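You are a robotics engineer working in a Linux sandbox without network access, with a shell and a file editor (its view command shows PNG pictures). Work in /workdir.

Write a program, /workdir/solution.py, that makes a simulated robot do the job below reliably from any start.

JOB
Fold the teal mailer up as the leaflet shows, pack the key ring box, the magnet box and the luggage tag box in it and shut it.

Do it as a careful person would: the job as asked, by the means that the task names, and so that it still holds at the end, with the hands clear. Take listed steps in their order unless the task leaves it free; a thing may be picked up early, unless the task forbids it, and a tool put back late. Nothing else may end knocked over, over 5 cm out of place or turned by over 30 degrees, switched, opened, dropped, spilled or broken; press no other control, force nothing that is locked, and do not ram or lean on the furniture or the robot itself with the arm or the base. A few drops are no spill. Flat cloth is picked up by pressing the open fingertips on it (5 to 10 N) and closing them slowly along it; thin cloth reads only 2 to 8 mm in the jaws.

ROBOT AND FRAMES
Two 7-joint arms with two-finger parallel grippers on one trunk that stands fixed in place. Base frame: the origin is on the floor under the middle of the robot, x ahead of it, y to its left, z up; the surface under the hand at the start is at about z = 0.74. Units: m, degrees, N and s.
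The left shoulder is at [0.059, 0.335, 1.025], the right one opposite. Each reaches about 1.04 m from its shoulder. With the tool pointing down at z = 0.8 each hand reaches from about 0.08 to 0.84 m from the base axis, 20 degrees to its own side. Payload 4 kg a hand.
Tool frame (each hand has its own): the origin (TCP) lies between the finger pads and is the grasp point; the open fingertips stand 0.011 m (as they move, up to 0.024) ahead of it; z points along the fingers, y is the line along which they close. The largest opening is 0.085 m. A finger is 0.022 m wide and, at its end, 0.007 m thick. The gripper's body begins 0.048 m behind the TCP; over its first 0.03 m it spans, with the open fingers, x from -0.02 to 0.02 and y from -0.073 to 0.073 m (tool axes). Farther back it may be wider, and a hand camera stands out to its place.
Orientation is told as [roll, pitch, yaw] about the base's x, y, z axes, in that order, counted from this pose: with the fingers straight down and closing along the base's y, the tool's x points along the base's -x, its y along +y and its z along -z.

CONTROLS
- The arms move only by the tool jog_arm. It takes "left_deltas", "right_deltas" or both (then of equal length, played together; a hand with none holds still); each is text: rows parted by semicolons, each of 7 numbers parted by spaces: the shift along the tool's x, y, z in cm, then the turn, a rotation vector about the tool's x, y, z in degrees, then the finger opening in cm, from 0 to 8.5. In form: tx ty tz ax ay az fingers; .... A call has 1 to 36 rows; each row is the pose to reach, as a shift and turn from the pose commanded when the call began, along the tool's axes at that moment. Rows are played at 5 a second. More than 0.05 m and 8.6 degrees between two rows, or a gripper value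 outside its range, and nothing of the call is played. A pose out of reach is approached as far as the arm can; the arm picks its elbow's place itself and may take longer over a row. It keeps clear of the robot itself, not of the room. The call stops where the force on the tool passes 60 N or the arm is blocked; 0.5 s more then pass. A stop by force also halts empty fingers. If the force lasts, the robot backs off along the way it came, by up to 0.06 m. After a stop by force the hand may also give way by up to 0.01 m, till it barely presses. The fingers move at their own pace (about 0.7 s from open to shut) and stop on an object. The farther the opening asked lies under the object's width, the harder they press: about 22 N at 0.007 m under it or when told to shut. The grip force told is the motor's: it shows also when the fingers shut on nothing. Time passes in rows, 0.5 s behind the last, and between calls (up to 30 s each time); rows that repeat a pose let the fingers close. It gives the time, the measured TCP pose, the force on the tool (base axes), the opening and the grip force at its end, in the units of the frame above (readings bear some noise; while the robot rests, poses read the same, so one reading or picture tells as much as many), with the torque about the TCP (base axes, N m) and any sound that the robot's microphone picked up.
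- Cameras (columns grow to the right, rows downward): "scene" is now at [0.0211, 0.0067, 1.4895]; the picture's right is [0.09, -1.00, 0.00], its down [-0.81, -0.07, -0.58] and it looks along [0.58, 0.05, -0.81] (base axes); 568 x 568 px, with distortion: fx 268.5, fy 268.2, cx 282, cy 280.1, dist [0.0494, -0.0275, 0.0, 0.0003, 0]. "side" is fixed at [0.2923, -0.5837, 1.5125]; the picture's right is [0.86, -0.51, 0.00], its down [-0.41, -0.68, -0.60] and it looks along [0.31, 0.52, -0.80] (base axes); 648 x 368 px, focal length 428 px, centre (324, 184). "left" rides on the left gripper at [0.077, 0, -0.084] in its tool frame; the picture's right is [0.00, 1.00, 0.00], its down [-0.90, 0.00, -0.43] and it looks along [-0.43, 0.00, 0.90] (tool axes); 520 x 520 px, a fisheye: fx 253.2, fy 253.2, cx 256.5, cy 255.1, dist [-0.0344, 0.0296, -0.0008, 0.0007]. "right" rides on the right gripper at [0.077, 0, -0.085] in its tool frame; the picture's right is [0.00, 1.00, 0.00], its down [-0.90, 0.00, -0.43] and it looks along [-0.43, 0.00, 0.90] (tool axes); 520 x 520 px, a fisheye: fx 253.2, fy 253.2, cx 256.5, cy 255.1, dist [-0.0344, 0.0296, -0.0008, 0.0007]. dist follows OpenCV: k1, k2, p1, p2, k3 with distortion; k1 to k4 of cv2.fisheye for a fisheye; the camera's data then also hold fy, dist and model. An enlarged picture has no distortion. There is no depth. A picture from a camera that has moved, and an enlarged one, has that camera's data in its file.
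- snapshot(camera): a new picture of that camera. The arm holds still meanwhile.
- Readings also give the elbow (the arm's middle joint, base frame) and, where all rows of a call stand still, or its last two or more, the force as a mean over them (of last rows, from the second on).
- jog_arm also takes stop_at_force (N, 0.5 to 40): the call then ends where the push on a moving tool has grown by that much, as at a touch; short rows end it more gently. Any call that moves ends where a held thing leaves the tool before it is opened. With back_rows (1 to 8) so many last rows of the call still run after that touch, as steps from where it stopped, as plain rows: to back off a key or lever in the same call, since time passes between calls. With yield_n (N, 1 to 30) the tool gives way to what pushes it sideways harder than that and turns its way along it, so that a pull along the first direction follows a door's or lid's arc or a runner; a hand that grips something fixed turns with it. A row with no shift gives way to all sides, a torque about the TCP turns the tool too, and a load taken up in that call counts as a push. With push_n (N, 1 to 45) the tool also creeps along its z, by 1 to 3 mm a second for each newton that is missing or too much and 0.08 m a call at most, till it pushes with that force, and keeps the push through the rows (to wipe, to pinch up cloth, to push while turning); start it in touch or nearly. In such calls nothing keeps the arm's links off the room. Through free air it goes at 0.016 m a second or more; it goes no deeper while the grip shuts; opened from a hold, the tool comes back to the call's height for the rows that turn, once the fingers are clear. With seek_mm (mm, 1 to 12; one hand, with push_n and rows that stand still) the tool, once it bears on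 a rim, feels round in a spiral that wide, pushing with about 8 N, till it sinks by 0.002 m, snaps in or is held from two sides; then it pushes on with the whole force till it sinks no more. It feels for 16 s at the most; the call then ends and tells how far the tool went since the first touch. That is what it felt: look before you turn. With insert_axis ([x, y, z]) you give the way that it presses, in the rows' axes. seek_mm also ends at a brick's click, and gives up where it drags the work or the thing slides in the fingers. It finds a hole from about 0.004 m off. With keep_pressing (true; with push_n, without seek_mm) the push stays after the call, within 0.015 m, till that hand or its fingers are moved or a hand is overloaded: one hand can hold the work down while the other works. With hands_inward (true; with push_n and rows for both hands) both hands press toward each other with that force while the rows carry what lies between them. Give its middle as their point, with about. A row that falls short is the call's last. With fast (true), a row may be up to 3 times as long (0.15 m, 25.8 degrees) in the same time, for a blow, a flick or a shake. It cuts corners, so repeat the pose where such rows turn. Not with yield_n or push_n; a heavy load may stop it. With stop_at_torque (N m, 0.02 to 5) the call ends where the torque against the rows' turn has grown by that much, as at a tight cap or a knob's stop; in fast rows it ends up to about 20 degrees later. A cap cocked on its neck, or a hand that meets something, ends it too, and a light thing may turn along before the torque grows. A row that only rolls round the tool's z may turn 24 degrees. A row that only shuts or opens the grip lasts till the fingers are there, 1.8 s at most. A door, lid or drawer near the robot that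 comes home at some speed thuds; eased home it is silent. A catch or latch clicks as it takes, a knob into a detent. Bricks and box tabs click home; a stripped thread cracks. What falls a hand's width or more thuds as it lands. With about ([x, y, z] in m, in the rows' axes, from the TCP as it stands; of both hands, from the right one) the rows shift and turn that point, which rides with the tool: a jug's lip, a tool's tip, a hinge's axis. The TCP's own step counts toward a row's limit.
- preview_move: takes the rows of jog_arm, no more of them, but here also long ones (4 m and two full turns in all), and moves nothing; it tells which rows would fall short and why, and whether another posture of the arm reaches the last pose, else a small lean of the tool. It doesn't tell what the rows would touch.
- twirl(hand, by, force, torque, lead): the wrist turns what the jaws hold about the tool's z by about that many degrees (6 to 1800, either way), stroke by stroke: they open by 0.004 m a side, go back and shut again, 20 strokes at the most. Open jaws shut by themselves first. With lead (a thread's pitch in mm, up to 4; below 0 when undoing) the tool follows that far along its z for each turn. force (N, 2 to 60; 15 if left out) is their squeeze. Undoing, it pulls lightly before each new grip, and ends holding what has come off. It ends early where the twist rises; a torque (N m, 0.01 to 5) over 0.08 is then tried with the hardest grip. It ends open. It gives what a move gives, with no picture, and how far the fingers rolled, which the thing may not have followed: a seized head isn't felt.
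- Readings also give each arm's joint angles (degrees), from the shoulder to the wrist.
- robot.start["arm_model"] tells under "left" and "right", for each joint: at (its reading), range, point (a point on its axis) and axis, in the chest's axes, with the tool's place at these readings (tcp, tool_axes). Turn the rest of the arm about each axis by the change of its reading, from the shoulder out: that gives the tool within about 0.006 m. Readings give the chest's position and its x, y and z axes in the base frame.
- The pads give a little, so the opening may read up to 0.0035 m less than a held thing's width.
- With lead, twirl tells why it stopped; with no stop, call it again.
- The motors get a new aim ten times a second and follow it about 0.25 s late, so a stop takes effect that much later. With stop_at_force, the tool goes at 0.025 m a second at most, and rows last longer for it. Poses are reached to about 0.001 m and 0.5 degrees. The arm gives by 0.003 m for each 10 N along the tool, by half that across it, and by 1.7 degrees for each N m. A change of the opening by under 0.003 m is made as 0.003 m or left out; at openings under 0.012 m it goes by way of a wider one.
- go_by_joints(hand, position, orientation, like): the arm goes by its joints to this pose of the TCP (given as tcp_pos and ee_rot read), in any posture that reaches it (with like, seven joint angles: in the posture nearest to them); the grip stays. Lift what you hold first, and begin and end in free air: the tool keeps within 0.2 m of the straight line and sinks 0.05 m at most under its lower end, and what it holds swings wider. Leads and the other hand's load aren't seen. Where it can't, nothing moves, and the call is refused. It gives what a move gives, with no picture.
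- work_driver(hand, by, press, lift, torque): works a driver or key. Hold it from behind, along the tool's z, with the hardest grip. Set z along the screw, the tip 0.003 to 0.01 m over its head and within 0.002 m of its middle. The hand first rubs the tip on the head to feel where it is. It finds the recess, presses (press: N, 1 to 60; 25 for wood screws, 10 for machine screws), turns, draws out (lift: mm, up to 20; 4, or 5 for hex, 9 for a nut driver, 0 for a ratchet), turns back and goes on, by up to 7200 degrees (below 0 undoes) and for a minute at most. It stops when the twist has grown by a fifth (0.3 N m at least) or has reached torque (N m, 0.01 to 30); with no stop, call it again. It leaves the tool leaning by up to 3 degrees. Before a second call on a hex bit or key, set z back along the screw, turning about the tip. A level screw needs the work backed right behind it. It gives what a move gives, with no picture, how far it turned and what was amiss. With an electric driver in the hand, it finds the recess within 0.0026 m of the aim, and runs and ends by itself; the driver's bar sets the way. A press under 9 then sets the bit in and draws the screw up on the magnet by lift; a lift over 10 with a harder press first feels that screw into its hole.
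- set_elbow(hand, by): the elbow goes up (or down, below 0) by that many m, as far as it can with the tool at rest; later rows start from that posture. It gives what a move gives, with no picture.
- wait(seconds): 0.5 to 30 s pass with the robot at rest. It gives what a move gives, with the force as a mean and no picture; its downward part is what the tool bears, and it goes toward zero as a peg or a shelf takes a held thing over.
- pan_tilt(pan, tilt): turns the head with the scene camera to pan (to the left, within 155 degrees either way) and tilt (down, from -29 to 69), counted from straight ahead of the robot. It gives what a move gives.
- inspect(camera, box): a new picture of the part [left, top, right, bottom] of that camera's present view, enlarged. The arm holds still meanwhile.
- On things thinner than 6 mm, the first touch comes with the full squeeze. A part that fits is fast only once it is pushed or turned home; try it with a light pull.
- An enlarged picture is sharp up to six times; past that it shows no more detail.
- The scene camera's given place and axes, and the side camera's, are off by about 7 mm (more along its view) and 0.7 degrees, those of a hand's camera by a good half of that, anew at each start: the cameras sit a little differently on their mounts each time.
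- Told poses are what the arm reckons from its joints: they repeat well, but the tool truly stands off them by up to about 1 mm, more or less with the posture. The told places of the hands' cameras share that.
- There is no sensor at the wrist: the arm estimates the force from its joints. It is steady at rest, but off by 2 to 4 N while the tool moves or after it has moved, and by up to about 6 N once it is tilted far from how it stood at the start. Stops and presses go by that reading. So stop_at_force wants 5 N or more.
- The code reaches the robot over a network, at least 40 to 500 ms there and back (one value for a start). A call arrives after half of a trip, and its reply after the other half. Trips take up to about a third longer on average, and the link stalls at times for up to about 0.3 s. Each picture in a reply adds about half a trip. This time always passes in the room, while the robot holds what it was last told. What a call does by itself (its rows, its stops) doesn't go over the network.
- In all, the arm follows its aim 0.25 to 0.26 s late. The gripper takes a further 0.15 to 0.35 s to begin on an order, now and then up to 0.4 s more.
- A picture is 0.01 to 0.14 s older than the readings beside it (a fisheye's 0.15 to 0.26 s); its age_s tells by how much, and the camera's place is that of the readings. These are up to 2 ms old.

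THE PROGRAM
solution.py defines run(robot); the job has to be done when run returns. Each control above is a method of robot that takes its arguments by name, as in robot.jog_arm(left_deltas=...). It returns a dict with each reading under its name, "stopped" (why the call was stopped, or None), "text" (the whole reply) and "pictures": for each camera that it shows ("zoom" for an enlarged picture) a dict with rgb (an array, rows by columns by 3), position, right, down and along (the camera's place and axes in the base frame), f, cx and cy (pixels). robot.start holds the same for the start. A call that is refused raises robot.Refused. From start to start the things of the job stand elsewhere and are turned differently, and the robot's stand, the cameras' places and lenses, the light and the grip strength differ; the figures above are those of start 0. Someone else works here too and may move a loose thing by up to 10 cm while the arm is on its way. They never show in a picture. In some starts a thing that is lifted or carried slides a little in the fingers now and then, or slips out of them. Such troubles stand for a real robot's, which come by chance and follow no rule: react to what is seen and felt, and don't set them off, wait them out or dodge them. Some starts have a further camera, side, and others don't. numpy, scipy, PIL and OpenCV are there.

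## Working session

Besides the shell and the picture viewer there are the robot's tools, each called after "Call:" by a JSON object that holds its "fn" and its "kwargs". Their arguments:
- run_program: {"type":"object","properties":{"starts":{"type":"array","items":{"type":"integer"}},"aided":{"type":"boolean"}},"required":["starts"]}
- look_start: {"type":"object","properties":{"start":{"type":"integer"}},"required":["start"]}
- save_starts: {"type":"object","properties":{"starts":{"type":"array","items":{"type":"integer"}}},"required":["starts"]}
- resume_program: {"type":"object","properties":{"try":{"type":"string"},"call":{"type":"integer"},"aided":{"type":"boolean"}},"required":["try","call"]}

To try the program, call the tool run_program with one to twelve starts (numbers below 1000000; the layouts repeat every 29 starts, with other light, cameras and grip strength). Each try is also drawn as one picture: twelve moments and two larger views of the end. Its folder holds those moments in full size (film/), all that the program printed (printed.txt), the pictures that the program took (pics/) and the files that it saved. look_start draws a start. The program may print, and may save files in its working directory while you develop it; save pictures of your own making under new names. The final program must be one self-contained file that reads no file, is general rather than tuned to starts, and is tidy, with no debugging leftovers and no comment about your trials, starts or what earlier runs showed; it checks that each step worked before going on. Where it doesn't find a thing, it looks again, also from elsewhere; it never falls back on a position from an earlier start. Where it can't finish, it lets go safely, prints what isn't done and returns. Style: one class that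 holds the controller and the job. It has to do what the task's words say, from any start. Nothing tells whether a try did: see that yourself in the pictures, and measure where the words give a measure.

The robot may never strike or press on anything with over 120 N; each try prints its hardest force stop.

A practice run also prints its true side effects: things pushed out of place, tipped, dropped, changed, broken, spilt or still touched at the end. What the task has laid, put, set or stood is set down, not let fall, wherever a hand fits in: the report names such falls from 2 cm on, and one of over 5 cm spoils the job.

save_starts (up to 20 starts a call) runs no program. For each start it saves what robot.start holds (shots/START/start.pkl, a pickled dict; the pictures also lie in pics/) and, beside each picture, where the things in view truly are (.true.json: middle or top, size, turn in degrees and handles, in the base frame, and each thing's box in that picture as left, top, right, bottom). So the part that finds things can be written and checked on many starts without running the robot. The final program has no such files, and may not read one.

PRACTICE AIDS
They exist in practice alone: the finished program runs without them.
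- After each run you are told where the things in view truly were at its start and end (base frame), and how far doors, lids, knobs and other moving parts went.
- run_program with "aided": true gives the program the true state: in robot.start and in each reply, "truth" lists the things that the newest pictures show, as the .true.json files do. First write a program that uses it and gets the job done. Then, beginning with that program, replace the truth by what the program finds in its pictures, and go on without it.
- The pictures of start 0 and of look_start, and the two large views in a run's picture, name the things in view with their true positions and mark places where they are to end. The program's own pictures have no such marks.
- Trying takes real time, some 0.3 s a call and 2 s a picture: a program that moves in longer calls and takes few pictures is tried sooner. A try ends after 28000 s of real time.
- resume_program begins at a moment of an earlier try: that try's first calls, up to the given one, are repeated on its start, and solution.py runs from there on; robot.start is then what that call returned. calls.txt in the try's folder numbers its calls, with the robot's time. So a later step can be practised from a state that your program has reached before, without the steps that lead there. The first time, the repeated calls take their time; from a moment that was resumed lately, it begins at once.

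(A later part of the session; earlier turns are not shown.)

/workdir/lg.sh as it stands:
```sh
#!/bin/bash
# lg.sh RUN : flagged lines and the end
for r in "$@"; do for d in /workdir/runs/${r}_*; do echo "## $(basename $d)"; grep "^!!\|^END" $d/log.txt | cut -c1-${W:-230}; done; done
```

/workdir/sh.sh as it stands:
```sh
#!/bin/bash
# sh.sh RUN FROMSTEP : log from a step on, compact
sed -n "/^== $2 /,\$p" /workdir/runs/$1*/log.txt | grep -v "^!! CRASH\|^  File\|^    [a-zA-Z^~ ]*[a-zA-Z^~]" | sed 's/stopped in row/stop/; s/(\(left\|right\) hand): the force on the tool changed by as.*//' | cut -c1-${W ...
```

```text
truly, parts that move: teal mailer right inner wall turns from 90 (shut) to 0 (open) degrees: -0 at the start, -0 to 110.2 on the way, 85.1 at the end; teal mailer right wall top turns from 90 (shut) to 0 (open) degrees: -0 at the start, -0 to 94.9 on the way, 94.2 at the end; teal mailer right outer wall turns from 90 (shut) to 0 (open) degrees: -0 at the start, -0 to 90.4 on the way, 89.6 at the end; teal mailer right front ear turns from 90 (shut) to 0 (open) degrees: -0 at the start, -42 to 152.3 on the way, 89.4 at the end; teal mailer right back ear turns from 90 (shut) to 0 (open) degrees: 0 at the start, -41.4 to 148.5 on the way, 89.5 at the end; teal mailer left inner wall turns from 90 (shut) to 0 (open) degrees: -0 at the start, -0.2 to 108.7 on the way, 85.3 at the end; teal mailer left wall top turns from 90 (shut) to 0 (open) degrees: -0 at the start, -0.6 to 99 on the way, 94 at the end; teal mailer left outer wall turns from 90 (shut) to 0 (open) degrees: -0 at the start, -0.7 to 90.4 on the way, 89.6 at the end

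start 19: the program ran to its end; ended at 1275 s after 540 calls; force stops 0; side effects: none; picture: runs/054_start19/film.png
truly, at the start (base frame, m): teal mailer middle [0.545, 0.008, 0.741], turned -27.0 degrees; key ring box middle [0.495, 0.381, 0.748], turned 173.0 degrees; teal mailer inside top [0.547, 0.012, 0.743], turned -27.0 degrees; magnet box middle [0.369, -0.269, 0.748], turned 130.0 degrees; luggage tag box middle [0.628, 0.391, 0.748], turned 45.0 degrees; teal mailer front wall middle [0.507, -0.065, 0.741], turned to 0.0 degrees (shut 90.0, open 0.0); teal mailer right front ear middle [0.612, -0.118, 0.741], turned to -0.0 degrees (shut 90.0, open 0.0); teal mailer right outer wall middle [0.661, -0.051, 0.741], turned to -0.0 degrees (shut 90.0, open 0.0); teal mailer left front ear middle [0.403, -0.01, 0.741], turned to -0.0 degrees (shut 90.0, open 0.0); teal mailer left lid wing middle [0.523, 0.205, 0.741], turned to 0.0 degrees (shut 90.0, open 0.0); teal mailer right wall top middle [0.692, -0.067, 0.741], turned to -0.0 degrees (shut 90.0, open 0.0); teal mailer right inner wall middle [0.722, -0.083, 0.741], turned to -0.0 degrees (shut 90.0, open 0.0); teal mailer tuck flap middle [0.657, 0.223, 0.741], turned to -0.0 degrees (shut 90.0, open 0.0); teal mailer left outer wall middle [0.43, 0.068, 0.741], turned to -0.0 degrees (shut 90.0, open 0.0); teal mailer back wall middle [0.584, 0.082, 0.741], turned to -0.0 degrees (shut 90.0, open 0.0); teal mailer right back ear middle [0.687, 0.027, 0.741], turned to 0.0 degrees (shut 90.0, open 0.0)
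truly, at the end (base frame, m): teal mailer middle [0.511, -0.046, 0.741], turned -96.0 degrees; key ring box middle [0.514, -0.045, 0.751], turned 84.0 degrees; teal mailer inside top [0.515, -0.046, 0.743], turned -96.0 degrees; magnet box middle [0.516, -0.045, 0.767], turned -96.0 degrees; luggage tag box middle [0.515, -0.046, 0.783], turned -97.0 degrees; teal mailer right wall top middle [0.5, -0.14, 0.804], turned to 93.4 degrees (shut 90.0, open 0.0); teal mailer right front ear middle [0.471, -0.137, 0.772], turned to 89.4 degrees (shut 90.0, open 0.0); teal mailer right outer wall middle [0.5, -0.143, 0.773], turned to 89.6 degrees (shut 90.0, open 0.0); teal mailer right lid wing middle [0.503, -0.132, 0.779], turned to 89.4 degrees (shut 90.0, open 0.0); teal mailer right inner wall middle [0.501, -0.136, 0.773], turned to 85.9 degrees (shut 90.0, open 0.0); teal mailer right back ear middle [0.528, -0.143, 0.771], turned to 89.5 degrees (shut 90.0, open 0.0); teal mailer lid middle [0.511, -0.046, 0.802], turned to 91.3 degrees (shut 90.0, open 0.0); teal mailer left wall top middle [0.521, 0.049, 0.804], turned to 94.0 degrees (shut 90.0, open 0.0); teal mailer front wall middle [0.459, -0.04, 0.773], turned to 89.2 degrees (shut 90.0, open 0.0); teal mailer tuck flap middle [0.462, -0.04, 0.772], turned to 88.3 degrees (shut 90.0, open 0.0); teal mailer left front ear middle [0.492, 0.052, 0.772], turned to 89.4 degrees (shut 90.0, open 0.0)
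truly, parts that move: teal mailer front wall turns from 90 (shut) to 0 (open) degrees: 0 at the start, 0 to 151.8 on the way, 89.2 at the end; teal mailer right front ear turns from 90 (shut) to 0 (open) degrees: -0 at the start, -41.3 to 155.5 on the way, 89.4 at the end; teal mailer right outer wall turns from 90 (shut) to 0 (open) degrees: -0 at the start, -0 to 90.4 on the way, 89.6 at the end; teal mailer left front ear turns from 90 (shut) to 0 (open) degrees: -0 at the start, -41.3 to 152.6 on the way, 89.4 at the end; teal mailer left lid wing turns from 90 (shut) to 0 (open) degrees: 0 at the start, -1.3 to 151 on the way, 89 at the end; teal mailer right wall top turns from 90 (shut) to 0 (open) degrees: -0 at the start, -0 to 94.3 on the way, 93.4 at the end; teal mailer right inner wall turns from 90 (shut) to 0 (open) degrees: -0 at the start, -0 to 109.3 on the way, 85.9 at the end; teal mailer tuck flap turns from 90 (shut) to 0 (open) degrees: -0 at the start, -0.2 to 131.6 on the way, 88.3 at the end

start 8: the program ran to its end; ended at 1038 s after 477 calls; force stops 0; side effects: none; picture: runs/054_start8/film.png
truly, at the start (base frame, m): teal mailer middle [0.459, 0.048, 0.741], turned -89.0 degrees; key ring box middle [0.623, 0.255, 0.748], turned -148.0 degrees; teal mailer inside top [0.463, 0.048, 0.743], turned -89.0 degrees; magnet box middle [0.521, -0.246, 0.748], turned -138.0 degrees; luggage tag box middle [0.626, 0.408, 0.748], turned 128.0 degrees; teal mailer right back ear middle [0.543, -0.068, 0.741], turned to 0.0 degrees (shut 90.0, open 0.0); teal mailer right wall top middle [0.462, -0.117, 0.741], turned to -0.0 degrees (shut 90.0, open 0.0); teal mailer right outer wall middle [0.461, -0.082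, 0.741], turned to -0.0 degrees (shut 90.0, open 0.0); teal mailer right inner wall middle [0.463, -0.151, 0.741], turned to -0.0 degrees (shut 90.0, open 0.0); teal mailer right lid wing middle [0.625, -0.059, 0.741], turned to 0.0 degrees (shut 90.0, open 0.0); teal mailer back wall middle [0.542, 0.049, 0.741], turned to -0.0 degrees (shut 90.0, open 0.0); teal mailer right front ear middle [0.38, -0.071, 0.741], turned to -0.0 degrees (shut 90.0, open 0.0); teal mailer lid middle [0.623, 0.051, 0.741], turned to -0.0 degrees (shut 90.0, open 0.0); teal mailer front wall middle [0.376, 0.046, 0.741], turned to 0.0 degrees (shut 90.0, open 0.0); teal mailer left inner wall middle [0.455, 0.247, 0.741], turned to -0.0 degrees (shut 90.0, open 0.0); teal mailer tuck flap middle [0.701, 0.052, 0.741], turned to -0.0 degrees (shut 90.0, open 0.0)
truly, at the end (base frame, m): teal mailer middle [0.501, -0.051, 0.741], turned -90.0 degrees; key ring box middle [0.505, -0.049, 0.751], turned 91.0 degrees; teal mailer inside top [0.505, -0.05, 0.743], turned -90.0 degrees; magnet box middle [0.506, -0.05, 0.767], turned -89.0 degrees; luggage tag box middle [0.507, -0.05, 0.783], turned 91.0 degrees; teal mailer right wall top middle [0.502, -0.146, 0.804], turned to 94.2 degrees (shut 90.0, open 0.0); teal mailer right front ear middle [0.473, -0.146, 0.772], turned to 89.4 degrees (shut 90.0, open 0.0); teal mailer right outer wall middle [0.502, -0.149, 0.773], turned to 89.6 degrees (shut 90.0, open 0.0); teal mailer right lid wing middle [0.503, -0.137, 0.779], turned to 90.8 degrees (shut 90.0, open 0.0); teal mailer right inner wall middle [0.502, -0.142, 0.773], turned to 85.1 degrees (shut 90.0, open 0.0); teal mailer right back ear middle [0.53, -0.145, 0.771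], turned to 89.5 degrees (shut 90.0, open 0.0); teal mailer lid middle [0.501, -0.051, 0.802], turned to 91.3 degrees (shut 90.0, open 0.0); teal mailer left wall top middle [0.5, 0.045, 0.804], turned to 93.9 degrees (shut 90.0, open 0.0); teal mailer front wall middle [0.449, -0.051, 0.773], turned to 89.2 degrees (shut 90.0, open 0.0); teal mailer tuck flap middle [0.452, -0.051, 0.772], turned to 88.3 degrees (shut 90.0, open 0.0); teal mailer left front ear middle [0.471, 0.044, 0.772], turned to 89.4 degrees (shut 90.0, open 0.0)
truly, parts that move: teal mailer right back ear turns from 90 (shut) to 0 (open) degrees: 0 at the start, -37.3 to 149.6 on the way, 89.5 at the end; teal mailer right wall top turns from 90 (shut) to 0 (open) degrees: -0 at the start, -0 to 94.9 on the way, 94.2 at the end; teal mailer right outer wall turns from 90 (shut) to 0 (open) degrees: -0 at the start, -0 to 90.4 on the way, 89.6 at the end; teal mailer right inner wall turns from 90 (shut) to 0 (open) degrees: -0 at the start, -0 to 109.8 on the way, 85.1 at the end; teal mailer right lid wing turns from 90 (shut) to 0 (open) degrees: 0 at the start, 0 to 154.2 on the way, 90.8 at the end; teal mailer back wall turns from 90 (shut) to 0 (open) degrees: -0 at the start, -0 to 150.6 on the way, 91.2 at the end; teal mailer right front ear turns from 90 (shut) to 0 (open) degrees: -0 at the start, -40.1 to 153.3 on the way, 89.4 at the end; teal mailer lid turns from 90 (shut) to 0 (open) degrees: -0 at the start, -39.1 to 91.5 on the way, 91.3 at the end

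start 9: the program ran to its end; ended at 1292 s after 558 calls; force stops 0; side effects: none; picture: runs/054_start9/film.png
truly, at the start (base frame, m): teal mailer middle [0.54, 0.046, 0.741], turned 1.0 degrees; key ring box middle [0.409, 0.373, 0.748], turned -13.0 degrees; teal mailer inside top [0.54, 0.05, 0.743], turned 1.0 degrees; magnet box middle [0.349, -0.164, 0.748], turned -35.0 degrees; luggage tag box middle [0.546, 0.456, 0.748], turned -87.0 degrees; teal mailer front wall middle [0.541, -0.037, 0.741], turned to 0.0 degrees (shut 90.0, open 0.0); teal mailer left front ear middle [0.423, -0.037, 0.741], turned to -0.0 degrees (shut 90.0, open 0.0); teal mailer right front ear middle [0.658, -0.034, 0.741], turned to -0.0 degrees (shut 90.0, open 0.0); teal mailer left outer wall middle [0.41, 0.045, 0.741], turned to -0.0 degrees (shut 90.0, open 0.0); teal mailer right outer wall middle [0.67, 0.047, 0.741], turned to -0.0 degrees (shut 90.0, open 0.0); teal mailer left wall top middle [0.375, 0.044, 0.741], turned to -0.0 degrees (shut 90.0, open 0.0); teal mailer tuck flap middle [0.537, 0.288, 0.741], turned to -0.0 degrees (shut 90.0, open 0.0); teal mailer right wall top middle [0.705, 0.048, 0.741], turned to -0.0 degrees (shut 90.0, open 0.0); teal mailer left lid wing middle [0.428, 0.209, 0.741], turned to 0.0 degrees (shut 90.0, open 0.0); teal mailer back wall middle [0.539, 0.129, 0.741], turned to -0.0 degrees (shut 90.0, open 0.0); teal mailer left inner wall middle [0.341, 0.044, 0.741], turned to -0.0 degrees (shut 90.0, open 0.0)
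truly, at the end (base frame, m): teal mailer middle [0.504, -0.052, 0.741], turned -88.0 degrees; key ring box middle [0.508, -0.051, 0.751], turned -88.0 degrees; teal mailer inside top [0.508, -0.052, 0.743], turned -88.0 degrees; magnet box middle [0.506, -0.051, 0.767], turned 92.0 degrees; luggage tag box middle [0.507, -0.053, 0.783], turned -88.0 degrees; teal mailer right wall top middle [0.507, -0.147, 0.804], turned to 93.8 degrees (shut 90.0, open 0.0); teal mailer right front ear middle [0.477, -0.148, 0.772], turned to 89.4 degrees (shut 90.0, open 0.0); teal mailer right outer wall middle [0.507, -0.151, 0.773], turned to 89.6 degrees (shut 90.0, open 0.0); teal mailer right lid wing middle [0.508, -0.139, 0.779], turned to 89.5 degrees (shut 90.0, open 0.0); teal mailer right inner wall middle [0.507, -0.144, 0.773], turned to 85.6 degrees (shut 90.0, open 0.0); teal mailer right back ear middle [0.535, -0.146, 0.771], turned to 89.5 degrees (shut 90.0, open 0.0); teal mailer lid middle [0.504, -0.052, 0.802], turned to 91.3 degrees (shut 90.0, open 0.0); teal mailer left wall top middle [0.501, 0.043, 0.805], turned to 81.8 degrees (shut 90.0, open 0.0); teal mailer front wall middle [0.452, -0.054, 0.773], turned to 89.2 degrees (shut 90.0, open 0.0); teal mailer tuck flap middle [0.455, -0.054, 0.772], turned to 88.3 degrees (shut 90.0, open 0.0); teal mailer left front ear middle [0.471, 0.042, 0.772], turned to 89.4 degrees (shut 90.0, open 0.0)
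truly, parts that move: teal mailer front wall turns from 90 (shut) to 0 (open) degrees: 0 at the start, 0 to 152.4 on the way, 89.2 at the end; teal mailer left front ear turns from 90 (shut) to 0 (open) degrees: -0 at the start, -43.7 to 153.4 on the way, 89.4 at the end; teal mailer right front ear turns from 90 (shut) to 0 (open) degrees: -0 at the start, -43.7 to 152.2 on the way, 89.4 at the end; teal mailer left outer wall turns from 90 (shut) to 0 (open) degrees: -0 at the start, -0.2 to 90.4 on the way, 89.6 at the end; teal mailer right outer wall turns from 90 (shut) to 0 (open) degrees: -0 at the start, -0 to 90.4 on the way, 89.6 at the end; teal mailer left wall top turns from 90 (shut) to 0 (open) degrees: -0 at the start, -0.6 to 99.4 on the way, 81.8 at the end; teal mailer tuck flap turns from 90 (shut) to 0 (open) degrees: -0 at the start, -0.3 to 131.3 on the way, 88.3 at the end; teal mailer right wall top turns from 90 (shut) to 0 (open) degrees: -0 at the start, -0 to 94.3 on the way, 93.8 at the end

start 13: the program ran to its end; ended at 1261 s after 558 calls; force stops 0; side effects: none; picture: runs/054_start13/film.png
truly, at the start (base frame, m): teal mailer middle [0.529, 0.008, 0.741], turned 100.0 degrees; key ring box middle [0.313, 0.26, 0.748], turned -104.0 degrees; teal mailer inside top [0.525, 0.008, 0.743], turned 100.0 degrees; magnet box middle [0.432, -0.22, 0.748], turned 123.0 degrees; luggage tag box middle [0.364, 0.453, 0.748], turned -5.0 degrees; teal mailer left outer wall middle [0.552, -0.12, 0.741], turned to -0.0 degrees (shut 90.0, open 0.0); teal mailer left wall top middle [0.558, -0.154, 0.741], turned to -0.0 degrees (shut 90.0, open 0.0); teal mailer left back ear middle [0.47, -0.122, 0.741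], turned to 0.0 degrees (shut 90.0, open 0.0); teal mailer left inner wall middle [0.564, -0.187, 0.741], turned to -0.0 degrees (shut 90.0, open 0.0); teal mailer left front ear middle [0.63, -0.093, 0.741], turned to -0.0 degrees (shut 90.0, open 0.0); teal mailer back wall middle [0.447, -0.006, 0.741], turned to -0.0 degrees (shut 90.0, open 0.0); teal mailer left lid wing middle [0.387, -0.129, 0.741], turned to 0.0 degrees (shut 90.0, open 0.0); teal mailer front wall middle [0.611, 0.023, 0.741], turned to 0.0 degrees (shut 90.0, open 0.0); teal mailer lid middle [0.367, -0.021, 0.741], turned to -0.0 degrees (shut 90.0, open 0.0); teal mailer right inner wall middle [0.494, 0.204, 0.741], turned to -0.0 degrees (shut 90.0, open 0.0); teal mailer right wall top middle [0.5, 0.171, 0.741], turned to -0.0 degrees (shut 90.0, open 0.0)
truly, at the end (base frame, m): teal mailer middle [0.468, -0.051, 0.741], turned -90.0 degrees; key ring box middle [0.469, -0.051, 0.751], turned 90.0 degrees; teal mailer inside top [0.472, -0.051, 0.743], turned -90.0 degrees; magnet box middle [0.473, -0.049, 0.767], turned -90.0 degrees; luggage tag box middle [0.471, -0.05, 0.783], turned -90.0 degrees; teal mailer right wall top middle [0.469, -0.146, 0.804], turned to 94.6 degrees (shut 90.0, open 0.0); teal mailer right front ear middle [0.439, -0.146, 0.772], turned to 89.4 degrees (shut 90.0, open 0.0); teal mailer right outer wall middle [0.469, -0.149, 0.773], turned to 89.6 degrees (shut 90.0, open 0.0); teal mailer right lid wing middle [0.47, -0.138, 0.779], turned to 89.7 degrees (shut 90.0, open 0.0); teal mailer right inner wall middle [0.469, -0.142, 0.773], turned to 84.7 degrees (shut 90.0, open 0.0); teal mailer right back ear middle [0.497, -0.146, 0.771],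 turned to 89.5 degrees (shut 90.0, open 0.0); teal mailer lid middle [0.469, -0.051, 0.802], turned to 91.3 degrees (shut 90.0, open 0.0); teal mailer left wall top middle [0.468, 0.045, 0.804], turned to 93.3 degrees (shut 90.0, open 0.0); teal mailer front wall middle [0.416, -0.051, 0.773], turned to 89.2 degrees (shut 90.0, open 0.0); teal mailer tuck flap middle [0.419, -0.051, 0.772], turned to 88.3 degrees (shut 90.0, open 0.0); teal mailer left front ear middle [0.439, 0.044, 0.772], turned to 89.5 degrees (shut 90.0, open 0.0)
truly, parts that move: teal mailer left outer wall turns from 90 (shut) to 0 (open) degrees: -0 at the start, -0.3 to 90.4 on the way, 89.6 at the end; teal mailer left wall top turns from 90 (shut) to 0 (open) degrees: -0 at the start, -0.6 to 98.7 on the way, 93.3 at the end; teal mailer left back ear turns from 90 (shut) to 0 (open) degrees: 0 at the start, -44.2 to 150.2 on the way, 89.5 at the end; teal mailer left inner wall turns from 90 (shut) to 0 (open) degrees: -0 at the start, -0.1 to 109.6 on the way, 86 at the end; teal mailer left front ear turns from 90 (shut) to 0 (open) degrees: -0 at the start, -45.5 to 153.8 on the way, 89.5 at the end; teal mailer back wall turns from 90 (shut) to 0 (open) degrees: -0 at the start, -0 to 152.3 on the way, 91.2 at the end; teal mailer left lid wing turns from 90 (shut) to 0 (open) degrees: 0 at the start, 0 to 151.7 on the way, 89.1 at the end; teal mailer front wall turns from 90 (shut) to 0 (open) degrees: 0 at the start, 0 to 152.9 on the way, 89.2 at the end

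start 0: the program ran to its end; ended at 1235 s after 510 calls; force stops 0; side effects: none; picture: runs/054_start0/film.png
truly, at the start (base frame, m): teal mailer middle [0.482, 0.027, 0.741], turned -158.0 degrees; key ring box middle [0.447, 0.402, 0.748], turned 144.0 degrees; teal mailer inside top [0.484, 0.024, 0.743], turned -158.0 degrees; magnet box middle [0.364, -0.301, 0.748], turned -93.0 degrees; luggage tag box middle [0.432, 0.211, 0.748], turned 97.0 degrees; teal mailer lid middle [0.545, -0.125, 0.741], turned to -0.0 degrees (shut 90.0, open 0.0); teal mailer tuck flap middle [0.575, -0.197, 0.741], turned to -0.0 degrees (shut 90.0, open 0.0); teal mailer back wall middle [0.514, -0.05, 0.741], turned to -0.0 degrees (shut 90.0, open 0.0); teal mailer right lid wing middle [0.443, -0.167, 0.741], turned to 0.0 degrees (shut 90.0, open 0.0); teal mailer right back ear middle [0.405, -0.093, 0.741], turned to 0.0 degrees (shut 90.0, open 0.0); teal mailer left lid wing middle [0.647, -0.082, 0.741], turned to 0.0 degrees (shut 90.0, open 0.0); teal mailer left front ear middle [0.56, 0.148, 0.741], turned to -0.0 degrees (shut 90.0, open 0.0); teal mailer left back ear middle [0.622, -0.003, 0.741], turned to 0.0 degrees (shut 90.0, open 0.0); teal mailer front wall middle [0.451, 0.104, 0.741], turned to 0.0 degrees (shut 90.0, open 0.0); teal mailer right outer wall middle [0.362, -0.022, 0.741], turned to -0.0 degrees (shut 90.0, open 0.0); teal mailer left outer wall middle [0.603, 0.077, 0.741], turned to -0.0 degrees (shut 90.0, open 0.0)
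truly, at the end (base frame, m): teal mailer middle [0.501, -0.048, 0.741], turned -89.0 degrees; key ring box middle [0.509, -0.048, 0.751], turned 91.0 degrees; teal mailer inside top [0.505, -0.048, 0.743], turned -89.0 degrees; magnet box middle [0.51, -0.047, 0.767], turned -90.0 degrees; luggage tag box middle [0.508, -0.047, 0.783], turned 91.0 degrees; teal mailer right wall top middle [0.502, -0.143, 0.804], turned to 93.3 degrees (shut 90.0, open 0.0); teal mailer right front ear middle [0.473, -0.144, 0.772], turned to 89.4 degrees (shut 90.0, open 0.0); teal mailer right outer wall middle [0.502, -0.147, 0.773], turned to 89.6 degrees (shut 90.0, open 0.0); teal mailer right lid wing middle [0.504, -0.136, 0.779], turned to 89.0 degrees (shut 90.0, open 0.0); teal mailer right inner wall middle [0.502, -0.14, 0.773], turned to 86.0 degrees (shut 90.0, open 0.0); teal mailer right back ear middle [0.53, -0.143, 0.771], turned to 89.5 degrees (shut 90.0, open 0.0); teal mailer left wall top middle [0.5, 0.047, 0.804], turned to 93.8 degrees (shut 90.0, open 0.0); teal mailer lid middle [0.501, -0.048, 0.802], turned to 91.3 degrees (shut 90.0, open 0.0); teal mailer front wall middle [0.449, -0.049, 0.773], turned to 89.2 degrees (shut 90.0, open 0.0); teal mailer tuck flap middle [0.452, -0.049, 0.772], turned to 88.3 degrees (shut 90.0, open 0.0); teal mailer left front ear middle [0.471, 0.047, 0.772], turned to 89.4 degrees (shut 90.0, open 0.0)
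truly, parts that move: teal mailer lid turns from 90 (shut) to 0 (open) degrees: -0 at the start, -39 to 91.5 on the way, 91.3 at the end; teal mailer tuck flap turns from 90 (shut) to 0 (open) degrees: -0 at the start, -0.2 to 132.6 on the way, 88.3 at the end; teal mailer back wall turns from 90 (shut) to 0 (open) degrees: -0 at the start, -0 to 148.9 on the way, 91.2 at the end; teal mailer right lid wing turns from 90 (shut) to 0 (open) degrees: 0 at the start, 0 to 150.7 on the way, 89 at the end; teal mailer right back ear turns from 90 (shut) to 0 (open) degrees: 0 at the start, -30.5 to 149.5 on the way, 89.5 at the end; teal mailer left lid wing turns from 90 (shut) to 0 (open) degrees: 0 at the start, 0 to 150.8 on the way, 89 at the end; teal mailer left front ear turns from 90 (shut) to 0 (open) degrees: -0 at the start, -44.7 to 152.3 on the way, 89.4 at the end; teal mailer left back ear turns from 90 (shut) to 0 (open) degrees: 0 at the start, -30.5 to 150.2 on the way, 89.5 at the end

start 1: the program ran to its end; ended at 1248 s after 525 calls; force stops 0; side effects: none; picture: runs/054_start1/film.png
truly, at the start (base frame, m): teal mailer middle [0.402, 0.045, 0.741], turned -101.0 degrees; key ring box middle [0.577, 0.301, 0.748], turned 62.0 degrees; teal mailer inside top [0.406, 0.044, 0.743], turned -101.0 degrees; magnet box middle [0.615, -0.296, 0.748], turned 54.0 degrees; luggage tag box middle [0.392, 0.361, 0.748], turned 160.0 degrees; teal mailer right lid wing middle [0.543, -0.095, 0.741], turned to 0.0 degrees (shut 90.0, open 0.0); teal mailer left inner wall middle [0.441, 0.24, 0.741], turned to -0.0 degrees (shut 90.0, open 0.0); teal mailer left wall top middle [0.434, 0.207, 0.741], turned to -0.0 degrees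 (shut 90.0, open 0.0); teal mailer right back ear middle [0.46, -0.086, 0.741], turned to 0.0 degrees (shut 90.0, open 0.0); teal mailer left outer wall middle [0.427, 0.172, 0.741], turned to -0.0 degrees (shut 90.0, open 0.0); teal mailer lid middle [0.564, 0.013, 0.741], turned to -0.0 degrees (shut 90.0, open 0.0); teal mailer left back ear middle [0.505, 0.144, 0.741], turned to 0.0 degrees (shut 90.0, open 0.0); teal mailer back wall middle [0.484, 0.029, 0.741], turned to -0.0 degrees (shut 90.0, open 0.0); teal mailer tuck flap middle [0.64, -0.002, 0.741], turned to -0.0 degrees (shut 90.0, open 0.0); teal mailer left front ear middle [0.345, 0.176, 0.741], turned to -0.0 degrees (shut 90.0, open 0.0); teal mailer right outer wall middle [0.377, -0.083, 0.741], turned to -0.0 degrees (shut 90.0, open 0.0)
truly, at the end (base frame, m): teal mailer middle [0.498, -0.048, 0.741], turned -89.0 degrees; key ring box middle [0.501, -0.046, 0.751], turned -89.0 degrees; teal mailer inside top [0.502, -0.048, 0.743], turned -89.0 degrees; magnet box middle [0.499, -0.047, 0.767], turned 91.0 degrees; luggage tag box middle [0.501, -0.046, 0.783], turned 92.0 degrees; teal mailer right wall top middle [0.5, -0.143, 0.804], turned to 94.2 degrees (shut 90.0, open 0.0); teal mailer right front ear middle [0.471, -0.143, 0.772], turned to 89.5 degrees (shut 90.0, open 0.0); teal mailer right outer wall middle [0.5, -0.146, 0.773], turned to 89.6 degrees (shut 90.0, open 0.0); teal mailer right lid wing middle [0.501, -0.135, 0.779], turned to 90.1 degrees (shut 90.0, open 0.0); teal mailer right inner wall middle [0.5, -0.139, 0.773], turned to 85.1 degrees (shut 90.0, open 0.0); teal mailer right back ear middle [0.528, -0.142, 0.771], turned to 89.5 degrees (shut 90.0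, open 0.0); teal mailer left wall top middle [0.496, 0.047, 0.804], turned to 94.0 degrees (shut 90.0, open 0.0); teal mailer lid middle [0.498, -0.048, 0.802], turned to 91.3 degrees (shut 90.0, open 0.0); teal mailer front wall middle [0.446, -0.049, 0.773], turned to 89.2 degrees (shut 90.0, open 0.0); teal mailer tuck flap middle [0.449, -0.049, 0.772], turned to 88.3 degrees (shut 90.0, open 0.0); teal mailer left front ear middle [0.467, 0.047, 0.772], turned to 89.6 degrees (shut 90.0, open 0.0)
truly, parts that move: teal mailer right lid wing turns from 90 (shut) to 0 (open) degrees: 0 at the start, 0 to 154.6 on the way, 90.1 at the end; teal mailer left inner wall turns from 90 (shut) to 0 (open) degrees: -0 at the start, -0.1 to 109.5 on the way, 85.3 at the end; teal mailer left wall top turns from 90 (shut) to 0 (open) degrees: -0 at the start, -0.7 to 98.2 on the way, 94 at the end; teal mailer right back ear turns from 90 (shut) to 0 (open) degrees: 0 at the start, -46.1 to 148.3 on the way, 89.5 at the end; teal mailer left outer wall turns from 90 (shut) to 0 (open) degrees: -0 at the start, -0.9 to 90.4 on the way, 89.6 at the end; teal mailer lid turns from 90 (shut) to 0 (open) degrees: -0 at the start, -37.8 to 91.5 on the way, 91.3 at the end; teal mailer left back ear turns from 90 (shut) to 0 (open) degrees: 0 at the start, -46.1 to 145.9 on the way, 89.5 at the end; teal mailer back wall turns from 90 (shut) to 0 (open) degrees: -0 at the start, -0 to 152.9 on the way, 91.2 at the end

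start 2: the program ran to its end; ended at 1241 s after 579 calls; force stops 0; side effects: none; picture: runs/054_start2/film.png
truly, at the start (base frame, m): teal mailer middle [0.644, -0.041, 0.741], turned 87.0 degrees; key ring box middle [0.423, 0.403, 0.748], turned 22.0 degrees; teal mailer inside top [0.64, -0.041, 0.743], turned 87.0 degrees; magnet box middle [0.487, -0.322, 0.748], turned -30.0 degrees; luggage tag box middle [0.708, 0.412, 0.748], turned -140.0 degrees; teal mailer left lid wing middle [0.474, -0.143, 0.741], turned to 0.0 degrees (shut 90.0, open 0.0); teal mailer left back ear middle [0.557, -0.155, 0.741], turned to 0.0 degrees (shut 90.0, open 0.0); teal mailer left wall top middle [0.636, -0.206, 0.741], turned to -0.0 degrees (shut 90.0, open 0.0); teal mailer left outer wall middle [0.637, -0.171, 0.741], turned to -0.0 degrees (shut 90.0, open 0.0); teal mailer left inner wall middle [0.634, -0.24, 0.741], turned to -0.0 degrees (shut 90.0, open 0.0); teal mailer lid middle [0.479, -0.034, 0.741], turned to -0.0 degrees (shut 90.0, open 0.0); teal mailer back wall middle [0.56, -0.037, 0.741], turned to -0.0 degrees (shut 90.0, open 0.0); teal mailer tuck flap middle [0.402, -0.03, 0.741], turned to -0.0 degrees (shut 90.0, open 0.0); teal mailer left front ear middle [0.719, -0.162, 0.741], turned to -0.0 degrees (shut 90.0, open 0.0); teal mailer right lid wing middle [0.484, 0.076, 0.741], turned to 0.0 degrees (shut 90.0, open 0.0); teal mailer right back ear middle [0.568, 0.08, 0.741], turned to 0.0 degrees (shut 90.0, open 0.0)
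truly, at the end (base frame, m): teal mailer middle [0.503, -0.049, 0.741], turned -89.0 degrees; key ring box middle [0.507, -0.049, 0.751], turned -89.0 degrees; teal mailer inside top [0.507, -0.049, 0.743], turned -89.0 degrees; magnet box middle [0.51, -0.05, 0.767], turned 92.0 degrees; luggage tag box middle [0.509, -0.049, 0.783], turned 91.0 degrees; teal mailer right wall top middle [0.504, -0.144, 0.804], turned to 93.4 degrees (shut 90.0, open 0.0); teal mailer right front ear middle [0.475, -0.144, 0.772], turned to 89.4 degrees (shut 90.0, open 0.0); teal mailer right outer wall middle [0.504, -0.147, 0.773], turned to 89.6 degrees (shut 90.0, open 0.0); teal mailer right lid wing middle [0.505, -0.136, 0.779], turned to 89.0 degrees (shut 90.0, open 0.0); teal mailer right inner wall middle [0.504, -0.14, 0.773], turned to 85.9 degrees (shut 90.0, open 0.0); teal mailer right back ear middle [0.532, -0.144, 0.771], turned to 89.5 degrees (shut 90.0, open 0.0); teal mailer left wall top middle [0.501, 0.046, 0.804], turned to 94.1 degrees (shut 90.0, open 0.0); teal mailer lid middle [0.503, -0.049, 0.802], turned to 91.3 degrees (shut 90.0, open 0.0); teal mailer front wall middle [0.451, -0.05, 0.773], turned to 89.2 degrees (shut 90.0, open 0.0); teal mailer tuck flap middle [0.454, -0.05, 0.772], turned to 88.2 degrees (shut 90.0, open 0.0); teal mailer left front ear middle [0.472, 0.046, 0.772], turned to 89.4 degrees (shut 90.0, open 0.0)
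truly, parts that move: teal mailer left lid wing turns from 90 (shut) to 0 (open) degrees: 0 at the start, 0 to 153.3 on the way, 90 at the end; teal mailer left back ear turns from 90 (shut) to 0 (open) degrees: 0 at the start, -37.4 to 149.3 on the way, 89.5 at the end; teal mailer left wall top turns from 90 (shut) to 0 (open) degrees: -0 at the start, -0.6 to 99.3 on the way, 94.1 at the end; teal mailer left outer wall turns from 90 (shut) to 0 (open) degrees: -0 at the start, -0.9 to 90.4 on the way, 89.6 at the end; teal mailer left inner wall turns from 90 (shut) to 0 (open) degrees: -0 at the start, -0.1 to 109.4 on the way, 85.3 at the end; teal mailer lid turns from 90 (shut) to 0 (open) degrees: -0 at the start, -38.7 to 91.5 on the way, 91.3 at the end; teal mailer back wall turns from 90 (shut) to 0 (open) degrees: -0 at the start, -0 to 150.6 on the way, 91.2 at the end; teal mailer tuck flap turns from 90 (shut) to 0 (open) degrees: -0 at the start, -0.2 to 132.3 on the way, 88.2 at the end
```

```bash
cd /workdir; W=200 ./lg.sh 054 | cut -c1-215
```

```text
## 054_start0
END bw=91 f=88 fw=89 lbe=90 lfe=89 liw=86 low=90 lwt=94 lw=89 l=91 rbe=90 rfe=89 riw=86 row=90 rwt=93 rw=89 {'krb': [0, 8, 11, 0, 0], 'mb': [-1, 9, 27, -1, 0], 'ltb': [-1, 7, 43, 0, 0]} sim 1235 s rea
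## 054_start1
!! BOX 418 mb right [497. -47.  92.] z 0.767 tilt 0 err [ 7.   1.  -1.1] m 0.95
!! TROUBLE 427 While trying to pack the luggage tag box: the luggage tag box is not in the jaws.
END bw=91 f=88 fw=89 lbe=90 lfe=90 liw=85 low=90 lwt=94 lw=90 l=91 rbe=90 rfe=90 riw=85 row=90 rwt=94 rw=90 {'krb': [-2, 3, 11, 0, 0], 'mb': [-1, 1, 27, 0, 0], 'ltb': [-2, 3, 43, 1, 0]} sim 1248 s rea
## 054_start13
END bw=91 f=88 fw=89 lbe=90 lfe=90 liw=86 low=90 lwt=93 lw=89 l=91 rbe=90 rfe=89 riw=85 row=90 rwt=95 rw=90 {'krb': [0, 1, 11, 0, 0], 'mb': [-2, 5, 27, 0, 0], 'ltb': [-1, 3, 43, 0, 0]} sim 1261 s real
## 054_start16
!! VISION 191 x1 [414.8 -45.5 -97. ] err [ 9.5 -2.5 -0.4] q 0.62 {'bw': (-5, -23), 'fw': (45, 38)} tilt 11 | bw=23 fw=38 liw=7 low=-2 lwt=-6
!! TROUBLE 202 While trying to stand the back wall up: the left hand does not get hold of the mailer.
END bw=91 f=88 fw=89 lbe=90 lfe=90 liw=85 low=90 lwt=94 lw=90 l=91 rbe=90 rfe=89 riw=85 row=90 rwt=94 rw=90 {'krb': [0, 3, 11, 0, 0], 'mb': [-1, 5, 27, 1, 0], 'ltb': [1, 3, 43, 0, 0]} sim 1147 s real 
## 054_start17
END bw=91 f=88 fw=89 lbe=90 lfe=89 liw=85 low=90 lwt=94 lw=89 l=91 rbe=90 rfe=89 riw=86 row=90 rwt=93 rw=89 {'krb': [0, 5, 11, 0, 0], 'mb': [0, 9, 27, 0, 0], 'ltb': [-1, 5, 43, 0, 0]} sim 1129 s real 
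## 054_start18
END bw=91 f=88 fw=89 lbe=90 lfe=89 liw=85 low=90 lwt=94 lw=89 l=91 rbe=90 rfe=89 riw=85 row=90 rwt=94 rw=89 {'krb': [-1, 5, 11, 0, 0], 'mb': [0, 4, 27, 0, 0], 'ltb': [-2, 6, 43, 0, 0]} sim 1160 s real
## 054_start19
!! TROUBLE 430 While trying to pack the luggage tag box: the luggage tag box caught on something.
!! BOX 444 ltb right [625. 393.   0.] z 0.748 tilt 0 err None m 0.75
END bw=91 f=88 fw=89 lbe=90 lfe=89 liw=85 low=90 lwt=94 lw=89 l=91 rbe=90 rfe=89 riw=86 row=90 rwt=93 rw=89 {'krb': [-1, 3, 11, 0, 0], 'mb': [-2, 5, 27, 0, 0], 'ltb': [0, 4, 43, -1, 0]} sim 1275 s rea
## 054_start2
END bw=91 f=88 fw=89 lbe=90 lfe=89 liw=85 low=90 lwt=94 lw=90 l=91 rbe=90 rfe=89 riw=86 row=90 rwt=93 rw=89 {'krb': [0, 4, 11, 0, 0], 'mb': [1, 7, 27, 1, 0], 'ltb': [0, 6, 43, 0, 0]} sim 1240 s real 2
## 054_start8
END bw=91 f=88 fw=89 lbe=90 lfe=89 liw=85 low=90 lwt=94 lw=89 l=91 rbe=90 rfe=89 riw=85 row=90 rwt=94 rw=91 {'krb': [-2, 4, 11, 1, 0], 'mb': [-1, 5, 27, 1, 0], 'ltb': [-1, 6, 43, 1, 0]} sim 1038 s rea
## 054_start9
!! VISION 155 x1 [434.  -49.  -90.9] err [ 0.9 -0.1  0.3] q 0.99 {'bw': (-11, 7)} tilt 7 | bw=7 fw=8
!! TROUBLE 155 While trying to crease the back wall: the back wall stands at only -11 degrees.
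!! TROUBLE 435 While trying to pack the magnet box: the magnet box is not in the jaws.
!! BOX 460 mb right [496. -49.  91.] z 0.767 tilt 0 err [ 8.9  0.1 -1. ] m 0.93
END bw=91 f=88 fw=89 lbe=90 lfe=89 liw=98 low=90 lwt=82 lw=90 l=91 rbe=90 rfe=89 riw=86 row=90 rwt=94 rw=90 {'krb': [-1, 4, 11, 0, 0], 'mb': [-1, 2, 27, 0, 0], 'ltb': [1, 3, 43, 0, 0]} sim 1292 s real
```

```bash
cd /workdir; ./sh.sh 054_start9 21 | sed '/^== 22/,$d' | cut -c1-200 | head -60; grep "^ look" runs/054_start9/log.txt | tail -22 | sed 's/err.*|//' | cut -c1-160 | awk 'NR%3==1'
```

```text
== 21 roll the left side wall in (call 374)
 look 375 x1 [491. -50. -89.] err [1.1 0.1 0. ] q 0.98 {} tilt 0 | bw=89 fw=89 lbe=87 lfe=90 low=38 rbe=89 rfe=89 riw=86 row=90 rwt=94
   376 jog right tip [149.8 -40.2 169.5] F [-4.9  0.1  1.5] w 0.0 q [-16  24 -32 105   0  52 128]  
   377 jog right tip [ 26.9  -7.7 110.9] F [-3.1  0.6  1.1] w 0.0 q [  3  34 -34 103  20  39 135]  
 look 378 x1 [491. -50. -89.] err [1.1 0.6 0. ] q 0.98 {} tilt 0 | bw=89 fw=89 lbe=87 lfe=90 low=38 rbe=89 rfe=89 riw=86 row=90 rwt=94
   379 jog right tip [26.2 -8.  12.6] F [-3.5  0.9  0.7] w 0.0 q [  9  44 -26 107  28  25 129]  
   380 jog right tip [26.8 -8.2  4.2] F [-3.5 -0.9  2.6] w 0.0 q [ 10  44 -25 108  29  24 128] stop 9 
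   381 jog right tip [26.4 -7.9  3.4] F [-11.   -6.9  30.8] w 0.0 q [  9  45 -26 107  29  23 129]  
 look 382 x1 [491. -50. -89.] err [ 1.1  0.7 -0.1] q 0.98 {} tilt 0 | bw=89 fw=89 lbe=87 lfe=90 low=38 rbe=89 rfe=89 riw=86 row=90 rwt=94
 look 383 x1 [491. -50. -89.] err [ 1.2  0.7 -0.1] q 0.98 {} tilt 0 | bw=89 fw=89 lbe=87 lfe=90 low=38 rbe=89 rfe=89 riw=86 row=90 rwt=94
   384 go_ left tip [-220.7   70.   100.1] F [1.7 2.2 1.8] w 0.0 q [ 14  32  14 132  53 -37  42]  
   385 jog left tip [-271.7    8.2  115.7] F [2.5 0.6 0.5] w 60.0 q [  9  28  18 115 128 -44  32]  
   386 jog left tip [-244.9   -4.7   43.7] F [ 2.5  1.5 -0.3] w 60.0 q [ 12  36  13 115 128 -36  41]  
   387 jog left tip [-194.    -4.7   93.7] F [2.5 0.9 0.6] w 60.0 q [ 23  31  17 112 135 -40  26]  
   388 jog left tip [-136.7   -5.1  108.8] F [1.8 1.7 0.9] w 60.0 q [ 31  30  18 108 137 -41  16]  
   389 jog left tip [-99.4  12.5  99. ] F [1.3 1.5 1.1] w 60.4 q [ 37  29  12 116 128 -16  19]  
   390 jog left tip [-80.4  30.9  64.6] F [0.3 0.6 2.5] w 60.4 q [ 24  39 -20 124 132  29  15]  
   391 jog right tip [25.7 -8.1 98.3] F [-2.  -1.3 -1.3] w 0.0 q [  3  36 -35 103  24  38 132]  
   392 jog right tip [190.4 -39.4 170. ] F [-5.7  0.5 -0.5] w 0.0 q [-24  24 -36 106   1  53 131]  
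   393 jog right tip [190.4 -39.2 237.3] F [-3.9 -0.1 -0.8] w 0.0 q [-26  19 -38  98  -1  64 132]  
   394 go_ right tip [ 288.6 -147.4  315.5] F [-2.  -1.  -0.2] w 0.0 q [-30  -2 -26 102  -1  80  94]  
   395 jog left tip [-76.7  28.1  38.7] F [-0.5 -0.1  2.7] w 47.6 q [ 45  42  -4 114  93  28  45]  
   396 jog left tip [-91.2  28.9  27.2] F [ 0.4 -0.9  8.6] w 16.8 q [ 43  43  -5 118 103  28  34]  
   397 jog left tip [-96.   28.7  26.5] F [-0.2  1.9  1.1] w 9.6 q [ 44  43  -4 118 101  28  37]  click
   398 jog left tip [-95.   28.3  27.1] F [0.  2.3 0.7] w 30.4 q [ 44  43  -4 117 101  28  37]  
   399 jog left tip [-95.9  27.4 117.1] F [-1.   1.1 -0.5] w 30.4 q [ 41  31  -8 115  74  30  67]  
   400 jog left tip [-190.   -39.7  170.6] F [ 0.4 -0.9  0.4] w 30.4 q [  4  27 -32  98  16  60  98]  
   401 jog left tip [-190.1  -39.7  237. ] F [ 0.7  0.1 -0.7] w 30.4 q [  3  23 -33  90  13  71 101]  
   402 go_ left tip [-391.9 -136.1  315.8] F [ 1.5 -0.5  0.1] w 30.4 q [-21  -2 -18 102  -1  80  94]  
 look 382 x1 [491. -50. -89.]  bw=89 fw=89 lbe=87 lfe=90 low=38 rbe=89 rfe=89 riw=86 row=90 rwt=94
 look 414 x1 [493. -50. -89.]  bw=89 fw=89 lbe=89 lfe=89 liw=98 low=90 lwt=81 rbe=89 rfe=89 riw=86 row=90 rwt=94
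 look 449 x1 [493. -50. -89.]  bw=89 fw=89 lbe=89 lfe=89 liw=98 low=90 lwt=81 rbe=89 rfe=89 riw=86 row=90 rwt=94
 look 488 x1 [493. -50. -89.]  bw=89 fw=89 lbe=89 lfe=89 liw=98 low=90 lwt=81 rbe=89 rfe=89 riw=86 row=90 rwt=94
 look 503 x1 [497. -50. -89.]  bw=90 fw=89 lbe=90 lfe=90 liw=98 low=90 lwt=81 rbe=89 rfe=89 riw=86 row=90 rwt=94 rw=90
 look 523 x1 [501. -50. -89.]  bw=90 fw=89 lbe=90 lfe=90 liw=98 low=90 lwt=81 lw=90 rbe=89 rfe=89 riw=86 row=90 rwt=94 rw=90
 look 531 x1 [501. -51. -89.]  bw=90 fw=90 lbe=90 lfe=90 liw=98 low=90 lwt=82 lw=90 rbe=89 rfe=89 riw=86 row=90 rwt=94 rw=90
 look 555 x1 [504. -52. -88.]  bw=91 f=88 fw=89 lbe=90 lfe=89 liw=98 low=90 lwt=82 lw=90 l=91 rbe=90 rfe=89 riw=86 row=90 rwt=94 rw=90
```

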